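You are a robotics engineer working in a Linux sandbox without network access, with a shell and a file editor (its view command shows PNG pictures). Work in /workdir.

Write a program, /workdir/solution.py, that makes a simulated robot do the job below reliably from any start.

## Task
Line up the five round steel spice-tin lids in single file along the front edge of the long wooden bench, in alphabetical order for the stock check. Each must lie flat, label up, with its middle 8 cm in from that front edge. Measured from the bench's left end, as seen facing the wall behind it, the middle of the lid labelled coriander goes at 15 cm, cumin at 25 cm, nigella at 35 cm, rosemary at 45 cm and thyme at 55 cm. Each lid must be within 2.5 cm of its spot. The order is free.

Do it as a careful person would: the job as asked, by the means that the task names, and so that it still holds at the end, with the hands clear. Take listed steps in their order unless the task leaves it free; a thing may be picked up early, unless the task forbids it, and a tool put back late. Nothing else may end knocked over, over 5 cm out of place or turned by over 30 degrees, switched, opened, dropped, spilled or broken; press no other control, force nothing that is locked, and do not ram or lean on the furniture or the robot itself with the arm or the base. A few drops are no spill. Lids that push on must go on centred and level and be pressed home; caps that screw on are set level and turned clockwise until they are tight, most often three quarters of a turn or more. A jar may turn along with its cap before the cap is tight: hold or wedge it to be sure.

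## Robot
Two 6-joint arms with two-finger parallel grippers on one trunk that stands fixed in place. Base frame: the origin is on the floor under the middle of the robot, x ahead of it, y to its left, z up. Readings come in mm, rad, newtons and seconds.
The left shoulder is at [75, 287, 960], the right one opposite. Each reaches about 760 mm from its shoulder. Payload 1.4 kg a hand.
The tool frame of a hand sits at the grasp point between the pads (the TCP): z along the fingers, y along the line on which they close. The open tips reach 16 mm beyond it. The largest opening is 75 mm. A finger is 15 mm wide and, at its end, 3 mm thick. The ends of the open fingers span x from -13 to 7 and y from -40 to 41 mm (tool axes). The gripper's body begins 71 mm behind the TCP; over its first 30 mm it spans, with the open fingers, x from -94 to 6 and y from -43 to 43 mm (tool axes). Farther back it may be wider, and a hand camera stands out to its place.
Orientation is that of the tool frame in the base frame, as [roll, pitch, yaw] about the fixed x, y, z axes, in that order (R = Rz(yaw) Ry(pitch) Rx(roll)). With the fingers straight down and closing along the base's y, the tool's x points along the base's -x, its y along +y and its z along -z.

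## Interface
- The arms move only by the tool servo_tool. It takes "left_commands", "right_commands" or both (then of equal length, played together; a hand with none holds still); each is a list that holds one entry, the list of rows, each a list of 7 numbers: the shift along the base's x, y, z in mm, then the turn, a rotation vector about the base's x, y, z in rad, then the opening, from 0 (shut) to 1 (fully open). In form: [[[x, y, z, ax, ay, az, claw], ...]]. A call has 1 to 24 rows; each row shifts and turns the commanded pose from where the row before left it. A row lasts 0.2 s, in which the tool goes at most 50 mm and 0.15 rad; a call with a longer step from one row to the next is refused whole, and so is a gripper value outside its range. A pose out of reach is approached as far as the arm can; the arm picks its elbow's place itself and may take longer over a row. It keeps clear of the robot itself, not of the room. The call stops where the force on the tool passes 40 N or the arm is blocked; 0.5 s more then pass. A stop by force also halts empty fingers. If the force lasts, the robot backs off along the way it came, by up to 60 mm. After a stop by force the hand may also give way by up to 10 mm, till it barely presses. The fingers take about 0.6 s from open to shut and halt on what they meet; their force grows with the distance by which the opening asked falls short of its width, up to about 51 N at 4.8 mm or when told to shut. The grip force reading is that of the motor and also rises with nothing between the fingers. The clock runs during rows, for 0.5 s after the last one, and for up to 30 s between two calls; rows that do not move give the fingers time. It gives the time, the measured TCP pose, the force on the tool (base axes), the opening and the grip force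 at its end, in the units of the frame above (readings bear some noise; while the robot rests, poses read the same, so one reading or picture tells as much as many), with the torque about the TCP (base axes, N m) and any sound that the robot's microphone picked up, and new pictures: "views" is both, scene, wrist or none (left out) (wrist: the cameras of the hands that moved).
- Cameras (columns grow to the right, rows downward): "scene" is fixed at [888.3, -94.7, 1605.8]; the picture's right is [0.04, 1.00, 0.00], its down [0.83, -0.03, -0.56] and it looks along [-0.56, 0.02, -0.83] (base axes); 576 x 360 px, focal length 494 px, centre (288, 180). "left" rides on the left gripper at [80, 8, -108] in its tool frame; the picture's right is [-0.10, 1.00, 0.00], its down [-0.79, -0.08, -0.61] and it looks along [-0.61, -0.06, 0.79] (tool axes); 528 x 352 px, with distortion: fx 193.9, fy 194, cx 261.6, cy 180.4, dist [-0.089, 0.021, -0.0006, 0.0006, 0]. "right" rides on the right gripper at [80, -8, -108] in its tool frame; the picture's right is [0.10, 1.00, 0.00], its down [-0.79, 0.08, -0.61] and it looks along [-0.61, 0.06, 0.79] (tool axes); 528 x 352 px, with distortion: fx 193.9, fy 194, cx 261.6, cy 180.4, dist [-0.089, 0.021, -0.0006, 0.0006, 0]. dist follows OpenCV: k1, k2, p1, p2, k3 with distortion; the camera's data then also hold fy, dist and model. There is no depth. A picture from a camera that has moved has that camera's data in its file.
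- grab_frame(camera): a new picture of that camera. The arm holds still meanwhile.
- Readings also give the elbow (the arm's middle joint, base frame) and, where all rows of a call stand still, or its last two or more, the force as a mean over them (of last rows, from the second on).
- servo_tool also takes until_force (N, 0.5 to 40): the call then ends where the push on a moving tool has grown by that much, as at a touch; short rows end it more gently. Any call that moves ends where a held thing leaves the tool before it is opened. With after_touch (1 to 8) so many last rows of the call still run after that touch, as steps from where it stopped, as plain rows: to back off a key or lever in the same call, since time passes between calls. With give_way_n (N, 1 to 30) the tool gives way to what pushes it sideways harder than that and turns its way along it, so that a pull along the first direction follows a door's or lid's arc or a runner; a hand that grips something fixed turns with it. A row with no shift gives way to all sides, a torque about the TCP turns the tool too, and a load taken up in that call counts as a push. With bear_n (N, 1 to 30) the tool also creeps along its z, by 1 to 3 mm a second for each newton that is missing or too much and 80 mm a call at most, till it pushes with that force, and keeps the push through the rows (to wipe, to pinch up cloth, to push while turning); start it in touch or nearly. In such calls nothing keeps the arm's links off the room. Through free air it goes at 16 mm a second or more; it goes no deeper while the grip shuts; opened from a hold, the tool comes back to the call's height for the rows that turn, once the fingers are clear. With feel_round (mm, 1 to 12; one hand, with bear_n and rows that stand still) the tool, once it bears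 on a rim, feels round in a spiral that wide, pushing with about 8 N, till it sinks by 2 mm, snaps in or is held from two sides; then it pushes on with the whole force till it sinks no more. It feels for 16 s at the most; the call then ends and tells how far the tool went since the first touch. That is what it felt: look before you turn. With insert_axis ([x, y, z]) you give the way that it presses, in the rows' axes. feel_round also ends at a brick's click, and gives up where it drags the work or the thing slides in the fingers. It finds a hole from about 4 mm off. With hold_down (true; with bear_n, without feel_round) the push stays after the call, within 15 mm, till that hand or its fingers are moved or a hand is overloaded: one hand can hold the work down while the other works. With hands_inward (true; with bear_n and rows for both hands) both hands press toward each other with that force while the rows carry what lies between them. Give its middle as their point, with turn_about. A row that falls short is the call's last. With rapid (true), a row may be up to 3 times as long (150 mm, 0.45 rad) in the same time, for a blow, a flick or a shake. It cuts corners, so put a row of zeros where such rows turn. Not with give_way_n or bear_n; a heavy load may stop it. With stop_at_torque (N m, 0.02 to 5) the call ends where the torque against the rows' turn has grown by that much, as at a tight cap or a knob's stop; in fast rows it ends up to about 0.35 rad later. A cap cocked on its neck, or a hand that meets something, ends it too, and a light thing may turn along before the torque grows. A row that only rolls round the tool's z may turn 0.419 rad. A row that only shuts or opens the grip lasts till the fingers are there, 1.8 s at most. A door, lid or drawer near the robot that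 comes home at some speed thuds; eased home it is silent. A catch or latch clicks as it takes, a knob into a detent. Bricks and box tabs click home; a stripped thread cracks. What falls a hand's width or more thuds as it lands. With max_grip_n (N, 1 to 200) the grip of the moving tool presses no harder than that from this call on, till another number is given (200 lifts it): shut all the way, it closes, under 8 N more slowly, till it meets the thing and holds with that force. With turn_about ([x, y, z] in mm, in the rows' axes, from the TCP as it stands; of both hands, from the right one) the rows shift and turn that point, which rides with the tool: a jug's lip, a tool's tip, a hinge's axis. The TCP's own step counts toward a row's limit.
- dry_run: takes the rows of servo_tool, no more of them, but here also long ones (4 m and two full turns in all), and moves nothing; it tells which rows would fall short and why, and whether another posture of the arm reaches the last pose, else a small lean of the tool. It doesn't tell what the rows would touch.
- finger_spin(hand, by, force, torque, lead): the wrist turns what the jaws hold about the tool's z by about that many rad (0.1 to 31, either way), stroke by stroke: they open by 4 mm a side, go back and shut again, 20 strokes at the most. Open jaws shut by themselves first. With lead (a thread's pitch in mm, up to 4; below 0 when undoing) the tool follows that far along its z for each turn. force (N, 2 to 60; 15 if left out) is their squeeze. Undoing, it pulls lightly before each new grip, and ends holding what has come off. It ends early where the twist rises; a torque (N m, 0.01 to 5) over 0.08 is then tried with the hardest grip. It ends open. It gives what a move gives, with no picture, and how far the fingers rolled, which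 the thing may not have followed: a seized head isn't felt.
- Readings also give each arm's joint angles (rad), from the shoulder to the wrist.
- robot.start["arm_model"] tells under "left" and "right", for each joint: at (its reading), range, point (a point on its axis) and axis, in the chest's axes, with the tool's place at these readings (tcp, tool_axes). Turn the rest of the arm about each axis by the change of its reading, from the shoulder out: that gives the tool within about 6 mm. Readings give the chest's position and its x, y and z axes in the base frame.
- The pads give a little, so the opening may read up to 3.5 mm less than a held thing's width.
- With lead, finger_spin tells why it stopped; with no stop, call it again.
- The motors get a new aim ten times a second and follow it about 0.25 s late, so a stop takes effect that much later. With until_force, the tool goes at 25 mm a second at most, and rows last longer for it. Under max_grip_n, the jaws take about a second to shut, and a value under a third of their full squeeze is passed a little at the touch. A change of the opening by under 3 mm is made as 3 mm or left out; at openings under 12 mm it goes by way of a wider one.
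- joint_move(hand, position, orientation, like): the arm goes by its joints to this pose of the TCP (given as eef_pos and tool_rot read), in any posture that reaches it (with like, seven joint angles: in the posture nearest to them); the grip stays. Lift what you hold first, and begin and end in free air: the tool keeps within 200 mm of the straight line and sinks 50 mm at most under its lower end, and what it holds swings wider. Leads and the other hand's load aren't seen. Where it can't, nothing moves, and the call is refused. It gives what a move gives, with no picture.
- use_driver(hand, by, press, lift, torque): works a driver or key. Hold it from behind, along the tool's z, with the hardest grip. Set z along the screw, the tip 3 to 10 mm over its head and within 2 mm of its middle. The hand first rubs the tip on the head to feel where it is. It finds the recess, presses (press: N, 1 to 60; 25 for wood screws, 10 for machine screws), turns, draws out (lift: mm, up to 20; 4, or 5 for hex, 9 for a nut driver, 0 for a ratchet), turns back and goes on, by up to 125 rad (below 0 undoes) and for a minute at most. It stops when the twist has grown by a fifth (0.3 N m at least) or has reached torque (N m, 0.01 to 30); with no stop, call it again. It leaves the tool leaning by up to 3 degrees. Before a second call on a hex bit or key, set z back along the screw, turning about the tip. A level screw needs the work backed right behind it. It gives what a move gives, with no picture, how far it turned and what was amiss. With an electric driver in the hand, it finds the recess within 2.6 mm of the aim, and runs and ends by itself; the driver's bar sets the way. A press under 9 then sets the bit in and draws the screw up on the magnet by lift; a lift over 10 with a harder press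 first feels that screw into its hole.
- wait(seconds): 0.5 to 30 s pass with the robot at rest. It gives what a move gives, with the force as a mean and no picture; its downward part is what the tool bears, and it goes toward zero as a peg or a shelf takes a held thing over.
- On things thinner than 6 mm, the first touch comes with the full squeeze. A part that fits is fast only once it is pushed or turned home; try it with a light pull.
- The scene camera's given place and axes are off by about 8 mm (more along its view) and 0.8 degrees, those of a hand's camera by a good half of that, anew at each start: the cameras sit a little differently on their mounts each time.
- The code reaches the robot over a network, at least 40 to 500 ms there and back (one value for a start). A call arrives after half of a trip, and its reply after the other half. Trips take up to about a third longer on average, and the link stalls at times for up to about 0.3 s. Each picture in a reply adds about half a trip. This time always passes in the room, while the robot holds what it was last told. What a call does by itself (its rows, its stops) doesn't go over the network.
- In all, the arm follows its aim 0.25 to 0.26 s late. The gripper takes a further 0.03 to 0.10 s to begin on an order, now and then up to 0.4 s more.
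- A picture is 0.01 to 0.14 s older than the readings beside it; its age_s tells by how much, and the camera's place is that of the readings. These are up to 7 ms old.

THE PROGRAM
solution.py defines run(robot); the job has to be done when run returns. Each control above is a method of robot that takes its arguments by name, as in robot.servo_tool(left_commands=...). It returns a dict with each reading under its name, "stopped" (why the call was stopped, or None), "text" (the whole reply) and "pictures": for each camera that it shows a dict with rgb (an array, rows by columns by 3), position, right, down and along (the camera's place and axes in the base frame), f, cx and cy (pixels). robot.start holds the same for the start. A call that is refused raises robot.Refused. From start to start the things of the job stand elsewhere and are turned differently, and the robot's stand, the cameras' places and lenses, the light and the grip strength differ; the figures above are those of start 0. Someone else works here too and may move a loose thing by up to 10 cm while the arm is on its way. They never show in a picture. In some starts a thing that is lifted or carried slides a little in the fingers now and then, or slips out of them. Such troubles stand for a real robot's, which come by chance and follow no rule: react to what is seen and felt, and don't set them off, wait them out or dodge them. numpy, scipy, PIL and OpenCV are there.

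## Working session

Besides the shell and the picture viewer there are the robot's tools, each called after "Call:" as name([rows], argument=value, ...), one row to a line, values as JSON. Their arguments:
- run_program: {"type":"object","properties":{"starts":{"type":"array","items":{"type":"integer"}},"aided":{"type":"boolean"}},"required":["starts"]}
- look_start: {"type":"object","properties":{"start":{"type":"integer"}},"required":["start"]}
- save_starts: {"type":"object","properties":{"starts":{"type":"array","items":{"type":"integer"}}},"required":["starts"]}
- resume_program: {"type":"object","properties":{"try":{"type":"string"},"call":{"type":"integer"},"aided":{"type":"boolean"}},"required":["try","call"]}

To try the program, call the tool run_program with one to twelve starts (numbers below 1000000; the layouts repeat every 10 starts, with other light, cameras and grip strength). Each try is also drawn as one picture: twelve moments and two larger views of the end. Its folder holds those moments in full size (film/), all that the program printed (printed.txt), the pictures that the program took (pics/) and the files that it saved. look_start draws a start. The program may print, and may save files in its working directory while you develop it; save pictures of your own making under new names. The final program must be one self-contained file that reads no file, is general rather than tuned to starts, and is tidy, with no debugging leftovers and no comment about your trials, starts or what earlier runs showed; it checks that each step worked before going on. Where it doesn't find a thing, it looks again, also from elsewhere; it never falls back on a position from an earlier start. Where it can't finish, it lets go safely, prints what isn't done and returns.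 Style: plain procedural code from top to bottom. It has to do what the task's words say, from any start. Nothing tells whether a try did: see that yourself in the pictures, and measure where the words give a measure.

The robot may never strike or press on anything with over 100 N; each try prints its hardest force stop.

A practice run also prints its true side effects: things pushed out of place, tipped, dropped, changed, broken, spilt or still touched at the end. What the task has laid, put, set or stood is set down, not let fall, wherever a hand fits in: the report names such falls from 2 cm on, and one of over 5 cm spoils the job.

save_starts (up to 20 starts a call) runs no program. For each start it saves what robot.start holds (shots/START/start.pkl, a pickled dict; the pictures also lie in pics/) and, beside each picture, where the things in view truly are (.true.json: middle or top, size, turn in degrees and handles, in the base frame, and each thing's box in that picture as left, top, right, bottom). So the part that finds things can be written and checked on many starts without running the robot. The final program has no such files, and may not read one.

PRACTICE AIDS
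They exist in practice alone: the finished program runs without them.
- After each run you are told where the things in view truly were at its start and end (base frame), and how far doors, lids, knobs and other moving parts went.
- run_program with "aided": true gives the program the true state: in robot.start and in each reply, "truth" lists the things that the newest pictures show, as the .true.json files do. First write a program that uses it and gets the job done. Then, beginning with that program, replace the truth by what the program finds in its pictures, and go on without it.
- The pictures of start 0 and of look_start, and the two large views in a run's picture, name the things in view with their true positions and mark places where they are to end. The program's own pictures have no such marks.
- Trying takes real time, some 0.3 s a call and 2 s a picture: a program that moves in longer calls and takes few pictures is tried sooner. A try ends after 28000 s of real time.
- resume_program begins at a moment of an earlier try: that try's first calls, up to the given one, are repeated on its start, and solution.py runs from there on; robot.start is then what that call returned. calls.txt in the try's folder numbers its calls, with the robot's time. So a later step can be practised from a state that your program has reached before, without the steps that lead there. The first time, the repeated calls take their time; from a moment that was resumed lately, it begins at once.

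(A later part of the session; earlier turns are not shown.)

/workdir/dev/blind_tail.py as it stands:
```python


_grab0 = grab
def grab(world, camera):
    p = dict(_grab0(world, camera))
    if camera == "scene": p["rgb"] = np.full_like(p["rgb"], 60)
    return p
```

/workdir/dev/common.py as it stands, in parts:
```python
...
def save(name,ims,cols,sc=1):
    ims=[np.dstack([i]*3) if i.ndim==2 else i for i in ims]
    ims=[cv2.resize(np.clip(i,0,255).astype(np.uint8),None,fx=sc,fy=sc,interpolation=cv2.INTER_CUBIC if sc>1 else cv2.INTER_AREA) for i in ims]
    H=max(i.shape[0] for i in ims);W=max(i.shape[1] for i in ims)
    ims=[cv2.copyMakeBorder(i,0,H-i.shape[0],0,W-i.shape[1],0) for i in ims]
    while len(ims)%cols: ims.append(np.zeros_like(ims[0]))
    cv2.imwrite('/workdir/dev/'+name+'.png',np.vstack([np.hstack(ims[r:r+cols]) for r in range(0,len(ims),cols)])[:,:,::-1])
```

```bash
cd /workdir && wc -l solution.py && cat solution.py
```

```text
1191 solution.py
"""Line up five labelled tin lids along the front edge of the bench.

Lengths are in mm, angles in rad. All places are kept in one map: the bench top as the
scene camera sees it. Each hand picture is fitted to that map by the lids' rims, which
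tells where the fingertips really are, whatever the motors read.
"""
import itertools

import cv2
import numpy as np
from scipy.ndimage import gaussian_filter1d
from scipy.optimize import least_squares
from scipy.sparse.csgraph import dijkstra

# The job: each lid's distance from the bench's left end, and the row's from the front edge.
SPOTS = {"coriander": 150.0, "cumin": 250.0, "nigella": 350.0, "rosemary": 450.0, "thyme": 550.0}
NAMES = list(SPOTS)
INSET = 80.0
WELL_PLACED = 9.5
ACCEPTABLE = 18.0
MAX_ROUNDS = 30

LID_RADIUS = 33.0
LID_HEIGHT = 14.0
RIM_GLOW = 0.22  # pixels by which a bright rim looks too wide
WOOD_SPREAD = 0.12  # how much paler than around the lids the wood may be elsewhere
EDGE_SPAN = 500.0  # length over which two pictures have to agree on the front edge
SURE = 1.0  # lead that the best reading of the labels needs over any other

# How far (mm, rad) a camera may lie from where it is expected: the scene's, and a hand's at first and later.
SCENE_SLACK = (8.0, 0.01)
WIDE_SLACK = (12.0, 0.07)
NARROW_SLACK = (4.0, 0.015)

# The hand, in tool axes: the point between the fingertips' lowest corners, and the wrist.
TIP = np.array([7.0, 0.0, 16.0])
TIP_SPAN = 78.0
WRIST = np.array([-44.0, 0.0, -166.0])
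WRIST_LINK = 74.0
SHOULDER_OFFSET = 20.0
ARM_LENGTH = 509.0
LEAST_TILT = np.radians(32)
CAMERA_LOW_TILT = np.radians(42)
MOST_TILT = np.radians(49)
GRIP_FORCE = 25.0
GRIP_HEIGHT = 5.0

# Carrying: the fingertips' heights, the least distances between lids' middles, and what awkward moves cost.
LOW_CARRY = 19.0
HIGH_CARRY = 36.0
TOO_CLOSE = 74.0
PASSING = 76.0
RELAY_COST = 30.0
OVERHEAD_COST = 250.0

# In a hand picture: one fingertip's outline in pixels, and the gripper's in half tip spans.
WEDGE = np.array([(1.7, 0), (4.2, 12), (3.6, 24), (-17, 24), (-9, 13), (-1.7, 0)])
GRIPPER = np.array([(0.8, 1.7), (0.85, 0.25), (0.95, -0.05), (1.08, -0.05), (1.45, 0.5), (2.8, 1.7), (2.6, 5)])

# The printed words, one character for each DOT mm, from blank paper to full ink.
DOT = 0.8
SHADES = " .:-=+*#%@"
PRINTS = {
    "coriander": [
        "                                                ",
        "                                                ",
        "                                                ",
        "                                                ",
        "                 :-.              :=-           ",
        "                 =*:              -%=           ",
        "   .::. .:.  ..:.--  ::-....::  .:*@: .:. ..:.  ",
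        "  :**+-=***--##*=*+.=**%+=#**%-:*+#%:-*#*-*##-  ",
        " .*#::=#*=#+=%*--#*-#=-%=+@==%=+*:*#-#***-%*:   ",
        " -%+  =#-:#*+#- -%++#:=#-*%.-%+#+.#*=@#=.:%-    ",
        " =%=  =#-=%+*#. =%=+#-*#:##:+%=#+-%+=%=  =%:    ",
        " :**=:-*+*+:+*. =#-=%###-*+.+*-*#*%=:**=:=*.    ",
        "  :=-. :=-. ::  :: .::..... .. .:..  .:.  .     ",
        "                                                ",
        "                                                ",
        "                                                ",
        "                                                ",
    ],
    "cumin": [
        "                                                ",
        "                                                ",
        "                                  -+:           ",
        "                                 .#%=           ",
        "                                  =+:           ",
        "     ...                .         .             ",
        "   .=+++=:=+=. :==.:=+-=*+::+*- .=+- .++--+#+.  ",
        "  .+#+-+=:+@*. =%*.:#@*+#@#+*@*..+@+ .#@#++%%-  ",
        " .=%*. ::.+%*. +@+ .#@=.*@*:-%#. *@= .#@+ .#%-  ",
        " :*%=    .*%+ .*@= -%#: *@= =%*  *%- :%%: :%#.  ",
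        " -#%:    .#%- .#%- =%*..#%- +@+ .#%: -%#. -%*.  ",
        " -%#:    :%%- -%%: +%+ :%#: *@= :%#. =@*  =@+   ",
        " -#%=... :%%=:*@#:.*@= =%*..#%- =@#. +@+  +@+   ",
        " .+##++- :#%*++%#-:*#- =#+ :#%=.=%*:.+%- .+%+.  ",
        "  .-+=:.  -=-:.--..--. ::. .:-: :-:. ::   :::   ",
        "                                                ",
        "                                                ",
    ],
    "nigella": [
        "            ..                 .:. .:.          ",
        "           .+#-               .+#= -#*.         ",
        "           .+#=                *@= -%*          ",
        "            .:.               .#%: =%+          ",
        "  :-:.-=:  :-:  .:---:   :--. :#%. +@=  .----.  ",
        "  =%#=+%#: =%+ .+*+*%*..=**%* -%#. *%- :*++#%=  ",
        "  =%#::#%- =%+.-%= -%*.=%+-##.=%* .#%..*#:.*%-  ",
        "  +%+ .#%: +%=:*%: =%+:#%++#- +%= :%#.-%+ .#%:  ",
        " .*%- :##..*%::%#. +%=:%%+=:  *%- -%*.=@- .%#.  ",
        " :#%: -%*.:##.:%*..*%-:%#.   .#%: =@=.+@- -%*.  ",
        " -%#: =@+ -%#..%%--%#:.#%-...:%%. +@= +@+:*@+   ",
        " -*+. =#+.-#*: +%**%*. =##+=.:##-.+#= :##+*#+.  ",
        " .:.  .:.  ::.  ..=%+   .::.  ... ...  .:....   ",
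        "              :.  +%=                           ",
        "             .=+-=#*.                           ",
        "              :==+=.                            ",
        "                                                ",
    ],
    "rosemary": [
        "                                                ",
        "                                                ",
        "                                                ",
        "                                                ",
        "  :---.:-=:  :--  -=-.:-:==:=-  :=+=::--==- .-. ",
        "  +@#*+*++#-=*=::=**%-+%+#@*##:-*+#%-*@%#%#.-+. ",
        "  *@=-*#:-%++%=.:#**#:*%-*%-*#-*+.*#:#%:.+%-=-  ",
        " .*#..**.-%=:*%++@#+:.*#:**:*#=%-.#*:#+  :%#=.  ",
        " :#* .*#:+#-.:*#*%=  .#*:#+:%*-%=-@+-%=  .%%-   ",
        " -*=  =#+*=:==+=-#*-::*=:#=:#*:*#*#==#:   *+    ",
        " .:.   :-:  :::  .-:. .  .  .. .:... .   .=.    ",
        "                                       :==-     ",
        "                                       :=:      ",
        "                                                ",
        "                                                ",
        "                                                ",
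        "                                                ",
    ],
    "thyme": [
        "       .-++:                                    ",
        "        =%#-                                    ",
        "   .::  =%#:                                    ",
        "  .-**:.+%*:...  ..   ..  .   .    .      ..    ",
        "  :*%#-:+%#=+*+::=+- .-=--+=-=*+--+*=.  .=++=.  ",
        "  -#%*-:*@#+*%%=:*%*..=*=+%%**%@#+*@#: :+*+#%=  ",
        "  -##=.:#%+:-#%=.+%#. =+-=%%=-#@*:=%#:.=%+:*%+  ",
        "  -##- -##- :##=.-%%-:=-.+%*::#%=.-%*::#%*+#*:  ",
        " .=%*: =%*. -##- :#%+==..+%+.:#%-.+%*.-%@*+=:   ",
        " .+%*:.+%*. =%#: .*@%*: .*%=.-%#:.*%+.=%#-.     ",
        " .+%*:.*%+..+%*.  +@%=  :#%=.=%*:.#%=.-%#:      ",
        " .+%#==#%= .+%*:  =#*:  -##-.+%+.:#%=.:#%*---.  ",
        "  -+*==++: .-+=:  -*-   :==. -+- .=+=. :+*+=:   ",
        "   ... ..    ..  .-=.                    ..     ",
        "              .:.-=:                            ",
        "              :+++-.                            ",
        "              :==-.                             ",
    ],
}
WORDS = np.array([[[SHADES.index(c) for c in row] for row in PRINTS[name]] for name in NAMES], np.float32)

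AROUND = np.linspace(0, 2 * np.pi, 48, endpoint=False)
SPOKES = np.column_stack([np.cos(AROUND), np.sin(AROUND)])
WAVES = np.column_stack([np.ones(len(AROUND)), SPOKES, np.cos(2 * AROUND), np.sin(2 * AROUND)])


# ---------------------------------------------------------------- geometry

def norm(vectors):
    return np.linalg.norm(vectors, axis=-1)


def turn(vector):
    return cv2.Rodrigues(np.asarray(vector, float))[0]


def turn_vector(matrix):
    return cv2.Rodrigues(matrix)[0].ravel()


def direction(angle):
    return np.array([np.cos(angle), np.sin(angle)])


def angle_of(vector):
    return np.arctan2(vector[1], vector[0])


def grid(*ranges):
    return np.stack(np.meshgrid(*ranges, indexing="ij"), -1)


def gap(points, others):
    """Least distance between two sets of places."""
    if len(others) == 0:
        return np.inf
    return norm(np.reshape(points, (-1, 1, 2)) - np.array(others)).min()


# ---------------------------------------------------------------- pictures

def make_view(picture):
    """A picture with its camera. 'pale' is low on wood and high on steel and paper, in any light."""
    u, _, vt = np.linalg.svd(np.column_stack([picture[key] for key in ("right", "down", "along")]))
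    rgb = np.asarray(picture["rgb"], np.float32)
    logs = np.log(cv2.GaussianBlur(rgb, (0, 0), 0.6) + 4)
    return {"pos": np.array(picture["position"], float), "axes": u @ vt,
            "focal": np.array([picture["f"], picture.get("fy", picture["f"])], float),
            "middle": np.array([picture["cx"], picture["cy"]], float),
            "dist": np.array(picture.get("dist", np.zeros(5)), float),
            "red": rgb[..., 0].copy(), "grey": rgb[..., :2].mean(-1), "pale": logs[..., 1] - logs[..., 0],
            "open": np.pad(np.ones(np.array(rgb.shape[:2]) - 4, np.uint8), 2), "lids": []}


def project(view, xy, z):
    xy = np.asarray(xy, float)
    d = (np.concatenate([xy, np.full(xy.shape[:-1] + (1,), z)], -1) - view["pos"]) @ view["axes"]
    x, y = (np.clip(d[..., i] / np.maximum(d[..., 2], 1e-3), -4, 4) for i in (0, 1))
    k1, k2, p1, p2, k3 = view["dist"]
    r2 = x * x + y * y
    gain = 1 + r2 * (k1 + r2 * (k2 + r2 * k3))
    bent = np.stack([x * gain + 2 * p1 * x * y + p2 * (r2 + 2 * x * x),
                     y * gain + 2 * p2 * x * y + p1 * (r2 + 2 * y * y)], -1)
    return np.where(d[..., 2:] > 1, np.clip(bent * view["focal"] + view["middle"], -999, 9999), -999.0)


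def sight_lines(view, pixels):
    lens = np.eye(3)
    lens[[0, 1], [0, 1]], lens[:2, 2] = view["focal"], view["middle"]
    flat = cv2.undistortPointsIter(np.asarray(pixels, float).reshape(-1, 1, 2), lens, view["dist"],
                                   None, None, (cv2.TERM_CRITERIA_COUNT, 20, 0)).reshape(-1, 2)
    return np.column_stack([flat, np.ones(len(flat))])


def sample(view, layer, xy, z):
    """A layer of the picture at a grid of places on the level z, and which of them are in sight."""
    pixels = project(view, xy, z).astype(np.float32)
    values = cv2.remap(view[layer], pixels, None, cv2.INTER_CUBIC, borderMode=cv2.BORDER_REPLICATE)
    return values, cv2.remap(view["open"], pixels, None, cv2.INTER_NEAREST) > 0


def magnification(view, xy, z):
    """The 2 x 2 matrix that takes mm on the level z, around this place, to pixels."""
    return (project(view, xy + np.eye(2), z) - project(view, xy, z)).T


def sharpness(view, xy, z):
    """Pixels to the mm around this place, in the worst direction."""
    return np.linalg.svd(magnification(view, xy, z), compute_uv=False)[1]


# ---------------------------------------------------------------- finding lids

def disc_scores(view, z):
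    """How much each place in the arms' range looks like an even, pale disc of a lid's size."""
    points = grid(np.arange(200, 860, 3.0), np.arange(-850, 850, 3.0))
    pale, seen = sample(view, "pale", points, z)
    seen = seen.astype(np.float32)
    apart = norm(grid(*[np.arange(-48, 49, 3.0)] * 2))

    def mean(image, mask):
        kernel = mask.astype(np.float32) / mask.sum()
        cover = cv2.filter2D(seen, -1, kernel)
        return cv2.filter2D(image * seen, -1, kernel) / np.maximum(cover, 1e-3), cover

    inside, cover = mean(pale, apart < 29)
    spread = np.sqrt(np.maximum(mean(pale ** 2, apart < 29)[0] - inside ** 2, 0))
    outside = mean(pale, (apart > 36) & (apart < 47))[0]
    return points, np.where(cover > 0.8, inside - outside - spread, 0)


def trace_rim(view, centre, z, far_side):
    """Follow the edge of a lid's top around a rough centre. None if there is no such outline.

    With far_side, the part is left out where the lid's wall shows, which may shine like its top.
    """
    radii = np.arange(20, 48, 0.25)
    spokes = np.arange(len(AROUND))
    toward = view["pos"][:2] - centre
    used = SPOKES @ toward < (0.3 if far_side else 2) * norm(toward)
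    ovals = [0.0] if far_side else np.arange(-3, 4, 1.5)
    stiffness = np.diag([0, 0, 0, far_side, far_side]) + 1e-3 * np.eye(5)
    if far_side:
        centre = centre - toward * LID_HEIGHT / (view["pos"][2] - z) / 4
    shape = None
    for window in (4.0, 2.5, 1.5):
        stretch = magnification(view, centre, z)
        scale = abs(np.linalg.det(stretch)) / (norm(SPOKES[:, ::-1] * [-1, 1] @ stretch.T) + 1e-9)
        if scale.min() < 0.15:
            return None
        pale, seen = sample(view, "pale", centre + SPOKES[:, None] * radii[:, None], z)
        seen = (cv2.erode(seen.astype(np.uint8), np.ones((1, 9))) > 0) & used[:, None]
        pale = gaussian_filter1d(pale, 0.5, axis=0, mode="wrap")
        fall = -4 * gaussian_filter1d(pale, 2.0, axis=1, order=1, mode="nearest") * seen
        fall /= np.minimum(scale, 1.2)[:, None]
        if shape is None:
            tries = grid(np.arange(28, 39.0), *[np.arange(-8, 9.0)] * 2, ovals, ovals).reshape(-1, 5)
            index = np.clip((tries @ WAVES.T - radii[0]) * 4, 0, len(radii) - 1).astype(int)
            votes = np.clip(gaussian_filter1d(fall, 3, axis=1), 0, 0.06)
            shape = tries[np.argmax(votes[spokes, index].sum(1))]
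        off = (radii - (WAVES @ shape)[:, None]) * np.minimum(scale, 1)[:, None]
        best = np.argmax(fall * np.exp(-0.5 * (off / window) ** 2), axis=1)
        near = np.abs(radii - radii[best, None]) * scale[:, None] < 1.5
        weight = (np.maximum(fall - 0.5 * fall[spokes, best, None], 0) + 1e-9) * near
        found = weight @ radii / weight.sum(1)
        strong = fall[spokes, best] > 0.012
        for _ in range(5):
            trust = strong * scale ** 2 / (1 + ((found - WAVES @ shape) * scale / (0.3 * window)) ** 4)
            shape = np.linalg.solve(WAVES.T * trust @ WAVES + stiffness, WAVES.T * trust @ found + 1e-3 * shape)
        good = strong & (np.abs(found - WAVES @ shape) * scale < 0.8)
        edge = centre + SPOKES * found[:, None]
        centre = centre + shape[1:3]
        shape[1:3] = 0
    radius, oval, skew = shape[0] - RIM_GLOW / scale.mean(), shape[3], shape[4]
    share = good[used].mean()
    if share < (0.8 if far_side else 0.55) or abs(radius - LID_RADIUS) > 6 or np.hypot(oval, skew) > 4.5:
        return None
    return {"xy": centre, "sharpness": scale.min(), "share": share, "scales": scale[good],
            "lines": sight_lines(view, project(view, edge[good], z)),
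            "warp": np.array([[radius + oval, skew], [skew, radius - oval]]) / LID_RADIUS}
< truncated lines 322-881 >
...ols.product(world["hands"], (70, 20, 110)):
        side = np.sign(hand["base"][1])
        xy = np.array([places[:, 0].min() - back, side * max(np.max(side * places[:, 1]) - 40, 0)])
        view = look_from(world, hand, xy, 120, -side, 0.15)
        xs = agreed(found, view, front_edge(view, world["top"], places))
        if xs is not None:
            angle = np.arctan2(xs[0] - xs[1], EDGE_SPAN)
            return np.array([xs.mean(), 0.0]), np.array([direction(angle), direction(angle + np.pi / 2)])
    return None


def find_corner(world, view, places):
    """Find the front edge, then look toward the left end till the pictures agree on that too."""
    edge = find_front_edge(world, places)
    if edge is None:
        return False
    origin, frame = edge
    start = np.median((places - origin) @ frame[1])
    found = []
    agreed(found, world["first"], left_end(world["first"], world["top"], origin, frame, start))
    end = agreed(found, view, left_end(view, world["top"], origin, frame, start))
    for shift in (0, 120, 240, 60, 180, 300):
        if end is None:
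            aside = np.clip(found[-1] - 220 + shift / 4 if found else start + 150 + shift, 100, 600)
            view = look_from(world, world["hands"][0], origin + [100, aside] @ frame, 110, angle_of(frame[0]), 0.25)
            end = agreed(found, view, left_end(view, world["top"], origin, frame, start))
    if end is not None:
        world.update(corner=origin + end * frame[1], frame=frame)
    return end is not None


def take_bearings(world):
    """Set up the map: the bench's height from the lids' size, both hands' errors, and the bench's corner."""
    first = world["first"] = first_look(world)
    if first is None:
        return False
    world["top"] = fit_views([first], [], world["top"], 100.0)
    find_lids(first, world["top"])
    world["lids"] = anchor_lids(first)
    if not world["lids"]:
        return False
    places = np.array([lid["xy"] for lid in world["lids"]])
    xs, ys = places.T
    views = []
    for hand, y in zip(world["hands"][::-1], (np.clip(ys.min() + 80, -450, 0), np.clip(ys.max() - 60, 0, 450))):
        for before, height in ((90, 115), (30, 80)):
            views.append(look_from(world, hand, np.array([np.median(xs) - before, y]), height, 0.0, 0.3))
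    for view in views:
        view["hand"]["errors"] = []
        expect_camera(view, np.zeros(3), view["hand"]["twist"], WIDE_SLACK)
    world["top"] = fit_views([first] + views, [link for view in views for link in view["links"]], world["top"], 30.0)
    world["lids"] = []
    for view in [first] + views:
        find_lids(view, world["top"])
        note_lids(world, view)
        if view.get("links"):
            learn_errors(view)
    return find_corner(world, views[-1], places)


# ---------------------------------------------------------------- planning a move

def spot_of(world, lid):
    return on_bench(world, SPOTS[lid["name"]], INSET)


def places_of_others(world, lid):
    return [other["xy"] for other in world["lids"] if other is not lid]


def overlaps(world, lid):
    """Whether the lid lies partly on or under another."""
    return gap(lid["xy"], places_of_others(world, lid)) < 2 * LID_RADIUS - 5


def is_placed(world, lid, allowed):
    return norm(lid["xy"] - spot_of(world, lid)) < allowed and not overlaps(world, lid)


def best_grip(world, hand, xy, others, prefer=0.0):
    """(cost, heading, tilt) of the best way to have the fingers round a lid there, or None."""
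    ways = []
    for slant in np.radians(np.arange(-60, 61, 10)):
        heading = bearing(hand, xy) + slant
        tilt = least_tilt(world, hand, xy, GRIP_HEIGHT, heading, LEAST_TILT)
        if tilt is not None:
            frame = np.array([direction(heading), direction(heading + np.pi / 2)])
            low_parts = grid([-25.0, -10.0, 0.0, 12.0], [-43.0, 43.0])
            if tilt > CAMERA_LOW_TILT:
                low_parts = np.vstack([low_parts, grid([-165.0, -140.0], [-25.0, 25.0])])
            room = gap(xy + low_parts @ frame, others) - LID_RADIUS
            lean = 100 * (tilt - LEAST_TILT) + 500 * max(tilt - CAMERA_LOW_TILT, 0)
            ways.append((20 * abs(slant - prefer) + lean + 6 * max(10 - room, 0), heading, tilt))
    return min(ways, default=None)


def best_route(world, hand, start, end, others, tilt):
    """(cost, waypoints, height) of a way for the held lid: low and round the others, at worst over them."""
    vias = [on_bench(world, along, inset) for along in range(75, 800, 25) for inset in range(60, 200, 20)]
    nodes = np.array([start, end] + [via for via in vias if gap(via, others) > PASSING + 1
                                     and reaches(hand, stance(world, via, LOW_CARRY, bearing(hand, via), tilt))])
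    legs = nodes[None] - nodes[:, None]
    room = np.full(legs.shape[:2], np.inf)
    for other in others:
        part = np.clip(np.sum((other - nodes[:, None]) * legs, -1) / (norm(legs) ** 2 + 1e-9), 0, 1)
        room = np.minimum(room, norm(nodes[:, None] + part[..., None] * legs - other))
    clear = room > np.minimum(np.minimum.outer(room.diagonal(), room.diagonal()) - 1, PASSING)
    weights = np.where(clear, 1 + 0.1 * norm(legs) + np.maximum(PASSING + 12 - room, 0), np.inf)
    costs, following = dijkstra(weights, indices=1, return_predecessors=True)
    if np.isinf(costs[0]):
        return OVERHEAD_COST, [end], HIGH_CARRY
    route = [following[0]]
    while route[-1] != 1:
        route.append(following[route[-1]])
    return costs[0] - 0.1 * norm(end - start), nodes[route], LOW_CARRY


def plan_carry(world, start, end, others, fails):
    """The best way for either hand to carry a lid from start to end; its cost is endless if there is none.

    fails lists the hands that have just tried in vain, so that the next try is a different one.
    """
    plans = [{"cost": np.inf}]
    for hand in world["hands"] if gap(end, others) > TOO_CLOSE else []:
        pick = best_grip(world, hand, start, others, (0.0, 0.0, 0.35, -0.35)[len(fails) % 4])
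        put = pick and best_grip(world, hand, end, others)
        if put:
            tilt = max(pick[2], put[2])
            cost, route, height = best_route(world, hand, start, end, others, tilt)
            cost += pick[0] + put[0] + 0.01 * norm(start - hand["base"][:2]) + 20 * fails.count(hand["name"])
            plans.append({"cost": cost, "hand": hand, "tilt": tilt, "headings": (pick[1], put[1]),
                          "route": route, "height": height})
    return min(plans, key=lambda plan: plan["cost"])


def plan_relays(world, lid, waiting):
    """Ways to put the lid down at a spare place, which frees another's spot or suits the other hand."""
    spot, others = spot_of(world, lid), places_of_others(world, lid)
    wanted = [spot_of(world, other) for other in waiting if other is not lid]
    barred = gap(spot, others) <= TOO_CLOSE
    if barred and gap(lid["xy"], wanted) > TOO_CLOSE and not overlaps(world, lid):
        return []
    plans = []
    for along, inset in itertools.product(range(150, 700, 100), (INSET, INSET + 95)):
        spare = on_bench(world, along, inset)
        if gap(spare, others + wanted + [spot, lid["xy"]]) > PASSING + 10:
            plan = plan_carry(world, lid["xy"], spare, others, world["fails"][lid["name"]])
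            onward = plan_carry(world, spare, spot, [] if barred else others, [])
            plans.append(dict(plan, lid=lid, cost=plan["cost"] + RELAY_COST + onward["cost"]))
    return plans


def plan_move(world, waiting):
    """The easiest next move, straight to a lid's spot or by way of a spare place. None if there is none."""
    plans = [dict(plan_carry(world, lid["xy"], spot_of(world, lid), places_of_others(world, lid),
                             world["fails"][lid["name"]]), lid=lid) for lid in waiting]
    if all(plan["cost"] > RELAY_COST for plan in plans):
        plans += [plan for lid in waiting for plan in plan_relays(world, lid, waiting)]
    return min((plan for plan in plans if plan["cost"] < np.inf), key=lambda plan: plan["cost"], default=None)


# ---------------------------------------------------------------- carrying a lid

def line_up(world, hand, lid, heading, tilt):
    """Come down before the lid by sight till the open fingers are in line with it."""
    ahead, sideways = direction(heading), direction(heading + np.pi / 2)
    planned = lid["xy"]
    if not go_out(world, hand, stance(world, planned - 42 * ahead, 62, heading, tilt)):
        return False
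    for look in range(6):
        note_lids(world, hand_view(world, hand))
        if lid["seen"] != world["looks"] or norm(lid["xy"] - planned) > 15:
            return False
        if look > 0 and abs((tip_of(world, hand)[:2] - lid["xy"]) @ sideways) < 1.3 + 0.3 * look:
            return True
        hover = stance(world, lid["xy"] - 26 * ahead, 25, heading, tilt)
        if not (move(world, hand, [hover], 12.0) and settle(world, hand, hover, (4, 0.8, 4), 5)):
            return False
    return False


def pick_up(world, hand, lid, heading, tilt):
    """Bring the fingers round the lid, just clear of the bench, and shut them, if all still lies as planned."""
    places = [known["xy"] for known in world["lids"]]
    if not line_up(world, hand, lid, heading, tilt):
        return False
    if len(world["fails"][lid["name"]]) < 2 and have_shifted(world, places):
        return False
    height = GRIP_HEIGHT
    for margin in (2.0, 0.0, 0.0, 0.0, 0.0):
        grip = stance(world, lid["xy"] - 2 * direction(heading), height, heading, tilt)
        if not move(world, hand, [(grip[0] + [0, 0, margin], grip[1])], 5.5):
            return False
        if tip_of(world, hand)[2] > world["top"] + LID_HEIGHT - 4:
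            if borne(world, hand) > 10:
                return False
        elif borne(world, hand) > 4.5:
            height = GRIP_HEIGHT + 2.5
        if is_at(world, hand, grip, (4, 2.5, 1.8)):
            break
    set_fingers(world, hand, 0.0)
    return holds_lid(world, hand)


def follow(world, hand, route):
    """Take the held lid from waypoint to waypoint; a leg on which the arm falls short is taken up again."""
    for pose in route:
        for _ in range(3):
            if not (holds_lid(world, hand) and move(world, hand, [pose], 18.0)):
                return False
            if is_at(world, hand, pose, 20):
                break
        else:
            return False
    return settle(world, hand, route[-1], (3, 2, 9), 3) and holds_lid(world, hand)


def set_down(world, hand, pose):
    """Lower the held lid until it is at the pose's height or the bench bears it, and let go."""
    for _ in range(5):
        before = tip_of(world, hand)[2] - pose[0][2]
        if before < 2 or not holds_lid(world, hand) or not move(world, hand, [pose], 6.0):
            break
        after = tip_of(world, hand)[2] - pose[0][2]
        if after < 9 and (before - after < 1 or borne(world, hand) > 2.8):
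            break
        if borne(world, hand) > 5.5:
            # The lid hangs low and already rests: ease off, or the hand would spring down as it opens.
            send(world, hand, [[0, 0, after / 2, 0, 0, 0]] * 2)
            break
    set_fingers(world, hand, 1.0)


def carry(world, plan):
    """Pick the lid up, take it along its route and set it down. False if a step didn't work."""
    lid, hand, tilt, height = plan["lid"], plan["hand"], plan["tilt"], plan["height"]
    first, last = plan["headings"]
    if not pick_up(world, hand, lid, first, tilt):
        set_fingers(world, hand, 1.0)
        return False
    gripped = tip_of(world, hand)
    offset = (lid["xy"] - gripped[:2]) @ direction(first)
    lifted = stance(world, gripped[:2], height, first, tilt)
    route = [stance(world, xy - offset * direction(heading), height, heading, tilt)
             for xy, heading in zip(plan["route"], np.linspace(first, last, len(plan["route"]) + 1)[1:])]
    is_lifted = move(world, hand, [lifted], 8.0) and settle(world, hand, lifted, (9, 9, 4), 2)
    arrived = is_lifted and follow(world, hand, route)
    tip, axes = route[-1] if arrived else pose_of(world, hand)
    set_down(world, hand, (np.append(tip[:2], gripped[2] - 1.5), axes))
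    lid.update(xy=tip_of(world, hand)[:2] + offset * direction(last), seen=0)
    return arrived


# ---------------------------------------------------------------- the job

def misplaced(world):
    return [lid for lid in world["lids"]
            if not is_placed(world, lid, WELL_PLACED if world["moves"][lid["name"]] < 3 else ACCEPTABLE)]


def line_up_lids(world):
    """Move lids till the row is right. Gives what isn't done, or None."""
    if not take_bearings(world):
        return "the lids and the bench's corner were not found; nothing was moved"
    proofread, expected = False, 0
    for _ in range(MAX_ROUNDS):
        survey(world)
        if len(world["lids"]) < expected:
            print("A lid is missing after it was set down; nothing more is moved.")
            break
        waiting = [lid for lid in misplaced(world) if lid["lead"] > SURE / 4]
        if waiting:
            plan = plan_move(world, waiting)
            if plan is None:
                break
            name = plan["lid"]["name"]
            if carry(world, plan):
                world["moves"][name] += 1
                world["fails"][name], expected = [], len(world["lids"])
            else:
                world["fails"][name].append(plan["hand"]["name"])
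                expected = 0
        elif proofread:
            break
        else:
            for along in (200, 350, 500):
                look_at(world, on_bench(world, along, INSET))
            proofread = True
    else:
        survey(world)
    placed = [lid["name"] for lid in world["lids"] if is_placed(world, lid, ACCEPTABLE) and lid["lead"] > SURE / 4]
    missing = [name for name in NAMES if name not in placed]
    return "not at their spots: " + ", ".join(missing) if missing else None


def run(robot):
    chest = np.array(robot.start["chest position"], float)
    hands = [{"name": name, "base": chest + np.array(robot.start["arm_model"][name]["point"][0]) * [1, 1, 0],
              "errors": [], "drift": np.zeros((2, 3)), "twist": np.eye(3), "opening": 1.0, "parked": False}
             for name in ("left", "right")]
    world = {"robot": robot, "reply": robot.start, "hands": hands, "lids": [], "looks": 0,
             "moves": dict.fromkeys(NAMES, 0), "fails": {name: [] for name in NAMES}}
    try:
        undone = line_up_lids(world)
    except (robot.Refused, ValueError, cv2.error) as trouble:
        undone = f"the row is unfinished, as a step failed ({trouble})"
    for hand in hands:
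        if hand["opening"] < 1:
            tip, axes = pose_of(world, hand)
            set_down(world, hand, (np.append(tip[:2], world["top"] + GRIP_HEIGHT), axes))
        park(world, hand)
    print("Not done: " + undone if undone else "Done: all five lids lie at their spots.")
```

View /workdir/runs/038_start4128/film.png

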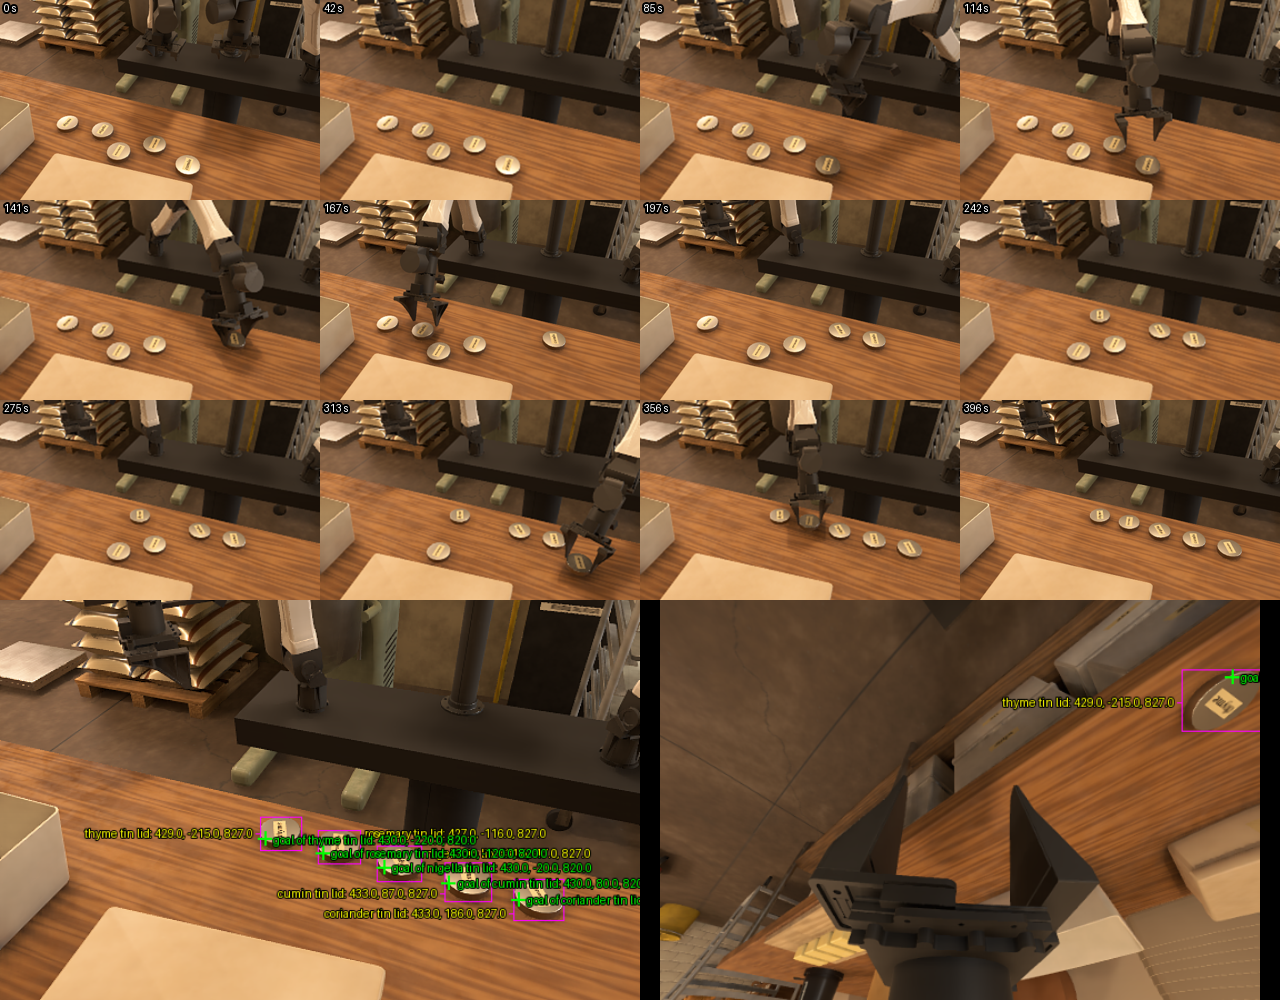

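```bash
cd /workdir && sed -n 560,882p solution.py
```

```text
    None if there is none, or if the camera is outside it and may take the bench's front face for its top.
    """
    xs, ys = np.arange(150, places[:, 0].max(), 2.0), np.arange(-600, 700, 4.0)
    pale, seen = sample(view, "pale", grid(xs, ys), top)
    red, _ = sample(view, "red", grid(xs, ys), top)
    around, in_sight = sample(view, "pale", places[:, None] + SPOKES * (LID_RADIUS + 22), top)
    if not in_sight.any():
        return None
    wood = cv2.blur(pale, (1, 11)) < np.median(around[in_sight]) + WOOD_SPREAD
    seen = cv2.erode(seen.astype(np.uint8), np.ones((9, 1)))
    fall = -gaussian_filter1d(pale, 1.5, axis=0, order=1) * seen * np.roll(wood, -10, axis=0)
    votes = np.clip(fall, 0, 0.03)
    slopes = np.arange(-0.5, 0.5, 0.005)
    table = [cv2.warpAffine(votes, np.array([[1, 0, 0], [2 * slope, 1, slope * ys[0] / 2]]), votes.shape[::-1],
                            flags=cv2.WARP_INVERSE_MAP | cv2.INTER_LINEAR).sum(1) for slope in slopes]
    farthest = np.median(places[:, 0] - slopes[:, None] * places[:, 1], axis=1) - LID_RADIUS
    i, j = np.unravel_index(np.argmax(table * (xs < farthest[:, None])), np.shape(table))
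    line = np.array([slopes[i], xs[j]])
    near = np.abs(xs[:, None] - np.polyval(line, ys)) < 7
    found = (fall * near).sum(0) > 0.05
    if found.sum() < 30 or np.polyval(line, view["pos"][1]) - view["pos"][0] > 0.1 * (view["pos"][2] - top):
        return None
    floor = np.median(pale[np.roll(near, -8, axis=0) & found])
    rise = np.maximum(gaussian_filter1d(red * (1 - np.exp(pale - floor)), 1.0, axis=0, order=1), 0) * near
    edge = xs @ rise ** 2 / ((rise ** 2).sum(0) + 1e-9)
    for allowed in (8, 4, 2.5):
        use = found & (np.abs(edge - np.polyval(line, ys)) < allowed)
        if use.sum() < 25:
            return None
        line = np.polyfit(ys[use], edge[use], 1)
    return np.polyval(line, [-EDGE_SPAN / 2, EDGE_SPAN / 2])


def left_end(view, top, origin, frame, start):
    """How far left of the origin the wood ends: the first sharp step across the grain after start."""
    lefts = np.arange(start, start + 1000, 1.5)
    points = origin + grid(np.arange(8, 240, 3.0), lefts) @ frame
    red, seen = sample(view, "red", points, top)
    pale, _ = sample(view, "pale", points, top)
    if not seen.any():
        return None
    after_wood = np.roll(gaussian_filter1d(pale, 2, axis=1), 8, axis=1) < np.percentile(pale[seen], 25) + 0.16
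    usable = after_wood & (cv2.erode(seen.astype(np.uint8), np.ones((1, 13))) > 0)
    for lid in view["lids"]:
        usable &= norm(points - lid["xy"]) > LID_RADIUS + 12
    steps = [np.ma.median(np.ma.array(gaussian_filter1d(layer, 1.5, axis=1, order=1), mask=~usable), axis=0).filled(0)
             for layer in (np.log(np.maximum(red, 0) + 10), 2 * pale)]
    strength = np.hypot(*steps) * (usable.sum(0) >= 18)
    for k in range(8, len(lefts) - 4):
        if strength[k] > 0.03 and strength[k] == strength[k - 4:k + 5].max():
            return lefts[k]
    return None


def on_bench(world, along, inset):
    """The place that far from the bench's left end and in from its front edge."""
    return world["corner"] + np.array([inset, -along]) @ world["frame"]


def is_off_bench(world, xy):
    if "corner" not in world:
        return False
    inset, beyond = world["frame"] @ (xy - world["corner"])
    return inset < 0 or beyond > 0


# ---------------------------------------------------------------- moving

def tool_axes(heading, tilt):
    """Fingers closing level, leaning forward from straight down by tilt, facing heading."""
    return turn([0, 0, heading]) @ turn([0, -tilt, 0]) @ np.diag([-1.0, 1.0, -1.0])


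def stance(world, xy, height, heading, tilt):
    """A pose of the fingertips, at a height over the bench."""
    return np.append(xy, world["top"] + height), tool_axes(heading, tilt)


def motor_pose(hand, pose):
    """What the readings say when the hand really is in this pose."""
    return pose[0] - shift_at(hand, pose[0]), pose[1] @ hand["twist"].T


def pose_of(world, hand):
    """Where the hand really is."""
    tip, axes = read_pose(world, hand)
    return tip + shift_at(hand, tip), axes @ hand["twist"]


def tip_of(world, hand):
    return pose_of(world, hand)[0]


def bearing(hand, xy):
    return angle_of(xy[:2] - hand["base"][:2])


def reaches(hand, pose):
    tip, axes = motor_pose(hand, pose)
    wrist = tip + axes @ (WRIST - TIP)
    outward = direction(bearing(hand, wrist))
    link = np.array([axes[:2, 2] @ outward, axes[2, 2]])
    arm = np.array([norm((wrist - hand["base"])[:2]) - SHOULDER_OFFSET, wrist[2] - hand["base"][2]])
    return norm(arm - WRIST_LINK * link / norm(link)) < ARM_LENGTH


def least_tilt(world, hand, xy, height, heading, least):
    """The smallest tilt from least on with which the hand gets there, or None."""
    for tilt in np.arange(least, MOST_TILT, 0.01):
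        if reaches(hand, stance(world, xy, height, heading, tilt)):
            return tilt
    return None


def send(world, hand, rows):
    for first in range(0, len(rows), 24):
        part = [[float(value) for value in row] + [hand["opening"]] for row in rows[first:first + 24]]
        world["reply"] = world["robot"].servo_tool(**{hand["name"] + "_commands": [part]}, max_grip_n=GRIP_FORCE)
        if world["reply"]["stopped"]:
            return False
    return True


def move(world, hand, poses, step=35.0):
    """Go through these poses, reckoned from where the hand is read to be. False if it was stopped."""
    tip, axes = read_pose(world, hand)
    rows = []
    for pose in poses:
        next_tip, next_axes = motor_pose(hand, pose)
        shift = (next_tip - next_axes @ TIP) - (tip - axes @ TIP)
        spin = turn_vector(next_axes @ axes.T)
        count = int(max(norm(shift) / step, norm(spin) / 0.12)) + 1
        rows += [np.append(shift, spin) / count] * count
        tip, axes = next_tip, next_axes
    return send(world, hand, rows + [np.zeros(6)])


def is_at(world, hand, pose, allowed):
    """Whether the tips are within allowed (ahead, sideways, up) of the pose."""
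    sideways = pose[1][:, 1]
    frame = np.array([np.cross(sideways, [0, 0, 1]), sideways, [0, 0, 1]])
    return np.all(np.abs(frame @ (tip_of(world, hand) - pose[0])) < allowed)


def settle(world, hand, pose, allowed, tries):
    """Work off the joints' friction with further small moves. False if one was stopped."""
    for _ in range(tries):
        if is_at(world, hand, pose, allowed):
            break
        if not move(world, hand, [pose], 8.0):
            return False
    return True


def set_fingers(world, hand, opening):
    hand["opening"] = opening
    send(world, hand, [np.zeros(6)] * 3)


def borne(world, hand):
    """The upward force on the hand."""
    return world["reply"][hand["name"] + "_force"][2]


def holds_lid(world, hand):
    return 2 * LID_RADIUS - 12 < world["reply"][hand["name"] + "_gripper_width"] < 2 * LID_RADIUS + 5


def swing(world, hand, end, last_radius):
    """Poses that take the drawn-in hand round its own base, well over the bench, to a bearing."""
    start = bearing(hand, tip_of(world, hand))
    count = int(abs(end - start) / 0.4) + 2
    return [stance(world, hand["base"][:2] + radius * direction(angle), 150, angle, (radius - 250) / 250)
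            for angle, radius in zip(np.linspace(start, end, count), np.linspace(290, last_radius, count))]


def go_out(world, hand, pose):
    for other in world["hands"]:
        if other is not hand:
            park(world, other)
    way = swing(world, hand, bearing(hand, pose[0]), 320)[1:] if hand["parked"] else []
    hand["parked"] = False
    return move(world, hand, way + [pose])


def park(world, hand):
    """Draw the hand in and turn it aside, out of the scene camera's way and the other arm's."""
    for _ in range(3):
        if hand["parked"]:
            return
        tip, axes = pose_of(world, hand)
        way = swing(world, hand, 0.8 * np.sign(hand["base"][1]), 250)
        if tip[2] < world["top"] + 50:
            back = -12 * np.append(direction(bearing(hand, tip)), 0)
            way = [(tip + back + [0, 0, 30], axes), (tip + 3 * back + [0, 0, 65], axes)] + way
        hand["parked"] = move(world, hand, way) and norm(tip_of(world, hand) - way[-1][0]) < 40


# ---------------------------------------------------------------- keeping track of the lids

def note_lids(world, view):
    """Bring the list of lids up to date with a picture, and add up what their labels seem to say."""
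    world["looks"] += 1
    for lid in view["lids"]:
        known = min(world["lids"], key=lambda known: norm(known["xy"] - lid["xy"]), default=None)
        if known is None or norm(known["xy"] - lid["xy"]) > 30:
            if lid["sharpness"] < 0.2:
                continue
            known = {"evidence": np.zeros(len(NAMES)), "xy": lid["xy"], "certain": False}
            world["lids"].append(known)
        if lid["sharpness"] > 0.2:
            known["xy"] = lid["xy"]
        known.update(seen=world["looks"], certain=known["certain"] or is_unmistakable(lid))
        if "hand" in view and lid["sharpness"] > 0.34 and lid["matches"].max() > 0.88:
            fit = -np.log(1.01 - np.clip(lid["matches"], 0, 1) ** 2)
            known["evidence"] += fit - fit.max()
    world["lids"] = [lid for lid in world["lids"] if not is_off_bench(world, lid["xy"])
                     and (lid["seen"] == world["looks"] or not is_bare(view, lid["xy"], world["top"]))]
    world["lids"] = sorted(world["lids"], key=lambda lid: (not lid["certain"], -lid["seen"]))[:len(NAMES)]


def name_lids(world):
    """Give each lid a different name, and note by how much that beats any other name for it."""
    lids = world["lids"]
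    ways = sorted(itertools.permutations(range(len(NAMES)), len(lids)),
                  key=lambda way: -sum(lid["evidence"][word] for lid, word in zip(lids, way)))
    for k, lid in enumerate(lids):
        rival = next(way for way in ways if way[k] != ways[0][k])
        lid["name"] = NAMES[ways[0][k]]
        lid["lead"] = sum(one["evidence"][a] - one["evidence"][b] for one, a, b in zip(lids, ways[0], rival))


def have_shifted(world, places):
    """Whether a fresh scene picture shows bare wood at one of the lids' places, or a lid elsewhere."""
    if "hand" in world["first"]:
        return False
    view = scene_view(world)
    return (any(is_bare(view, xy, world["top"]) for xy in places)
            or any(gap(lid["xy"], places) > 12 and is_unmistakable(lid) for lid in view["lids"]))


def nearer_hand(world, xy):
    return min(world["hands"], key=lambda hand: norm(hand["base"][:2] - xy))


def look_from(world, hand, xy, height, heading, tilt):
    """A hand picture with the fingertips there, or as near to there as the arm gets."""
    while least_tilt(world, hand, xy, height, heading, tilt) is None:
        xy = xy - 20 * direction(bearing(hand, xy))
    go_out(world, hand, stance(world, xy, height, heading, least_tilt(world, hand, xy, height, heading, tilt)))
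    return hand_view(world, hand)


def look_at(world, xy, slant=0.0):
    hand = nearer_hand(world, xy)
    heading = bearing(hand, xy) + slant
    note_lids(world, look_from(world, hand, xy - 30 * direction(heading), 75, heading, 0.25))


def survey(world):
    """Find and name all lids, with closer looks where the scene camera leaves doubt."""
    for hand in world["hands"]:
        park(world, hand)
    if "hand" not in world["first"]:
        note_lids(world, scene_view(world))
    for lid in [lid for lid in world["lids"] if not lid["seen"]]:
        look_at(world, lid["xy"])
    world["lids"] = [lid for lid in world["lids"] if lid["seen"]]
    for along, height in itertools.product((550, 750, 350, 150), (110, 160)):
        if sum(lid["certain"] for lid in world["lids"]) < len(NAMES):
            xy = on_bench(world, along, 110)
            note_lids(world, look_from(world, nearer_hand(world, xy), xy, height, angle_of(world["frame"][0]), 0.25))
    for slant in (0.0, 0.0, 0.0, 0.4, -0.4, 0.4, -0.4, 0.0):
        name_lids(world)
        doubtful = [lid for lid in world["lids"] if lid["lead"] < SURE]
        if doubtful:
            look_at(world, max(doubtful, key=lambda lid: lid["evidence"].min())["xy"], slant)
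    name_lids(world)


# ---------------------------------------------------------------- taking bearings

def anchor_lids(view):
    """The lids of a picture that are seen well enough to start a map from."""
    return [lid for lid in view["lids"] if "hand" not in view or lid["sharpness"] > 0.3]


def first_look(world):
    """The picture that the map starts from: the scene camera's or else a hand's. None if none shows lids."""
    hand_height = min(read_pose(world, hand)[0][2] for hand in world["hands"])
    for drop in (150, 50, 280, 400, 150):
        world["top"] = hand_height - drop
        view = make_view(grab(world, "scene"))
        view["prior"] = (view["pos"], view["axes"], view["pos"], *SCENE_SLACK)
        find_lids(view, world["top"])
        if len(anchor_lids(view)) >= 2:
            return view
    for outward, hand in itertools.product((0.5, 1.2, 0.0), world["hands"]):
        view = look_from(world, hand, np.array([470.0, outward * hand["base"][1]]), 150, 0.0, 0.3)
        if len(anchor_lids(view)) >= 3:
            return view
    return None


def agreed(found, view, measure):
    """Add a picture's measure to those found before; gives their mean once enough of them agree.

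    One picture is never enough, and one that is tied to the map by fewer than two lids counts half.
    """
    if measure is None:
        return None
    found += [measure] * (1 if "links" in view and len(view["links"]) < 2 else 2)
    group = [other for other in found if np.max(np.abs(other - measure)) < 14]
    return np.mean(group, axis=0) if len(group) > 2 else None


def find_front_edge(world, places):
    """Look along the front edge till the pictures agree on it: a point on it and its frame, or None."""
    found = []
    agreed(found, world["first"], front_edge(world["first"], world["top"], places))
    for hand, back in itertools.product(world["hands"], (70, 20, 110)):
        side = np.sign(hand["base"][1])
        xy = np.array([places[:, 0].min() - back, side * max(np.max(side * places[:, 1]) - 40, 0)])
```

```bash
cd /workdir && ls runs/038_start4128/pics | head -100; ls runs/038_start4128/film; cat dev/build.py; ls dev
```

```text
000_left.json
000_left.png
000_right.json
000_right.png
000_scene.json
000_scene.png
001_scene.json
001_scene.png
005_right.json
005_right.png
008_right.json
008_right.png
013_left.json
013_left.png
016_left.json
016_left.png
019_left.json
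019_left.png
022_left.json
022_left.png
024_left.json
024_left.png
027_scene.json
027_scene.png
030_right.json
030_right.png
032_right.json
032_right.png
033_scene.json
033_scene.png
051_scene.json
051_scene.png
054_right.json
054_right.png
057_right.json
057_right.png
058_scene.json
058_scene.png
073_scene.json
073_scene.png
075_right.json
075_right.png
078_right.json
078_right.png
081_right.json
081_right.png
082_scene.json
082_scene.png
096_scene.json
096_scene.png
099_left.json
099_left.png
102_left.json
102_left.png
103_scene.json
103_scene.png
110_scene.json
110_scene.png
113_left.json
113_left.png
117_left.json
117_left.png
118_scene.json
118_scene.png
131_scene.json
131_scene.png
133_right.json
133_right.png
136_right.json
136_right.png
137_scene.json
137_scene.png
150_scene.json
150_scene.png
152_left.json
152_left.png
156_right.json
156_right.png
158_right.json
158_right.png
160_scene.json
160_scene.png
00_0s.png
01_42s.png
02_85s.png
03_114s.png
04_141s.png
05_167s.png
06_197s.png
07_242s.png
08_275s.png
09_313s.png
10_356s.png
11_396s.png
import sys,pickle,cv2,numpy as np
T=pickle.load(open('/workdir/dev/TT.pkl','rb'));S=" .:-=+*#%@";L=['PRINTS = {']
for n in sorted(T):
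    im=cv2.GaussianBlur(T[n].astype(np.float32),(0,0),.8)
    u=(np.arange(48)-23.5)*3.2+103.5;v=(np.arange(17)-8)*3.2+103.5
    w=1-cv2.remap(im,*[a.astype(np.float32) for a in np.meshgrid(u,v)],cv2.INTER_LINEAR)
    w=np.clip(np.round((w-.015)/(w.max()-.015)*9),0,9).astype(int)
    L.append(f'    "{n}": [');L+=['        "'+''.join(S[c] for c in r)+'",' for r in w];L.append('    ],')
L.append('}')
src=open('/workdir/dev/main.py').read().replace('#WORDS#','\n'.join(L))
open('/workdir/dev/sol.py','w').write(src)
open('/workdir/solution.py','w').write(src+(open('/workdir/dev/debug_tail.py').read() if 'debug' in sys.argv else '')+(open('/workdir/dev/fault_tail.py').read() if 'faults' in sys.argv else '')+(open('/workdir/dev/blind_tail.py').read() if 'blind' in sys.argv else ''))
D.pkl
TT.pkl
TT0.pkl
acc.pkl
blind_tail.py
build.py
common.py
debug_tail.py
edge1.py
edge2.py
edge3.py
endstat.py
endstat2.py
false1.py
false2.pkl
false2.py
fault_tail.py
final_v6.py
final_v7.py
final_v8.py
jumps.py
kin.py
knocks.py
lab1.py
lab2.py
lib0.py
m0.png
m10.png
main.py
main_v1.py
main_v2.py
main_v3.py
main_v4.py
main_v5.py
main_v6.py
main_v7.py
main_v8.py
miss.py
mont.py
mont2.py
o.png
o1.py
picks.py
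plansim.py
pnp.py
pnp.txt
read1.py
read2.py
read3.py
read4.py
rep.py
replay.py
rows.pkl
scene1.py
scene2.py
scene3.py
scene4.py
scene5.py
scenes.pkl
sol.py
summ.py
sym.py
t.png
t1.py
t2.py
tile.py
tip1.py
tip2.py
two.pkl
two.py
vis.py
w.png
wall1.py
why.py
```

```bash
cd /workdir && cat > solution.py <<'EOF'
def run(robot):
    print(robot.start["text"])
    print("stopped:", robot.start["stopped"])
EOF
python3 - <<'EOF'
from PIL import Image
ims=[Image.open(f'/workdir/runs/038_start4128/pics/{n}.png').convert('RGB').resize((640,400)) for n in ('096_scene','099_left','102_left','103_scene','110_scene','117_left')]
o=Image.new('RGB',(1920,800))
for i,im in enumerate(ims): o.paste(im,((i%3)*640,(i//3)*400))
o.save('/workdir/dev/o.png')
EOF
```

```text
(no output)
```

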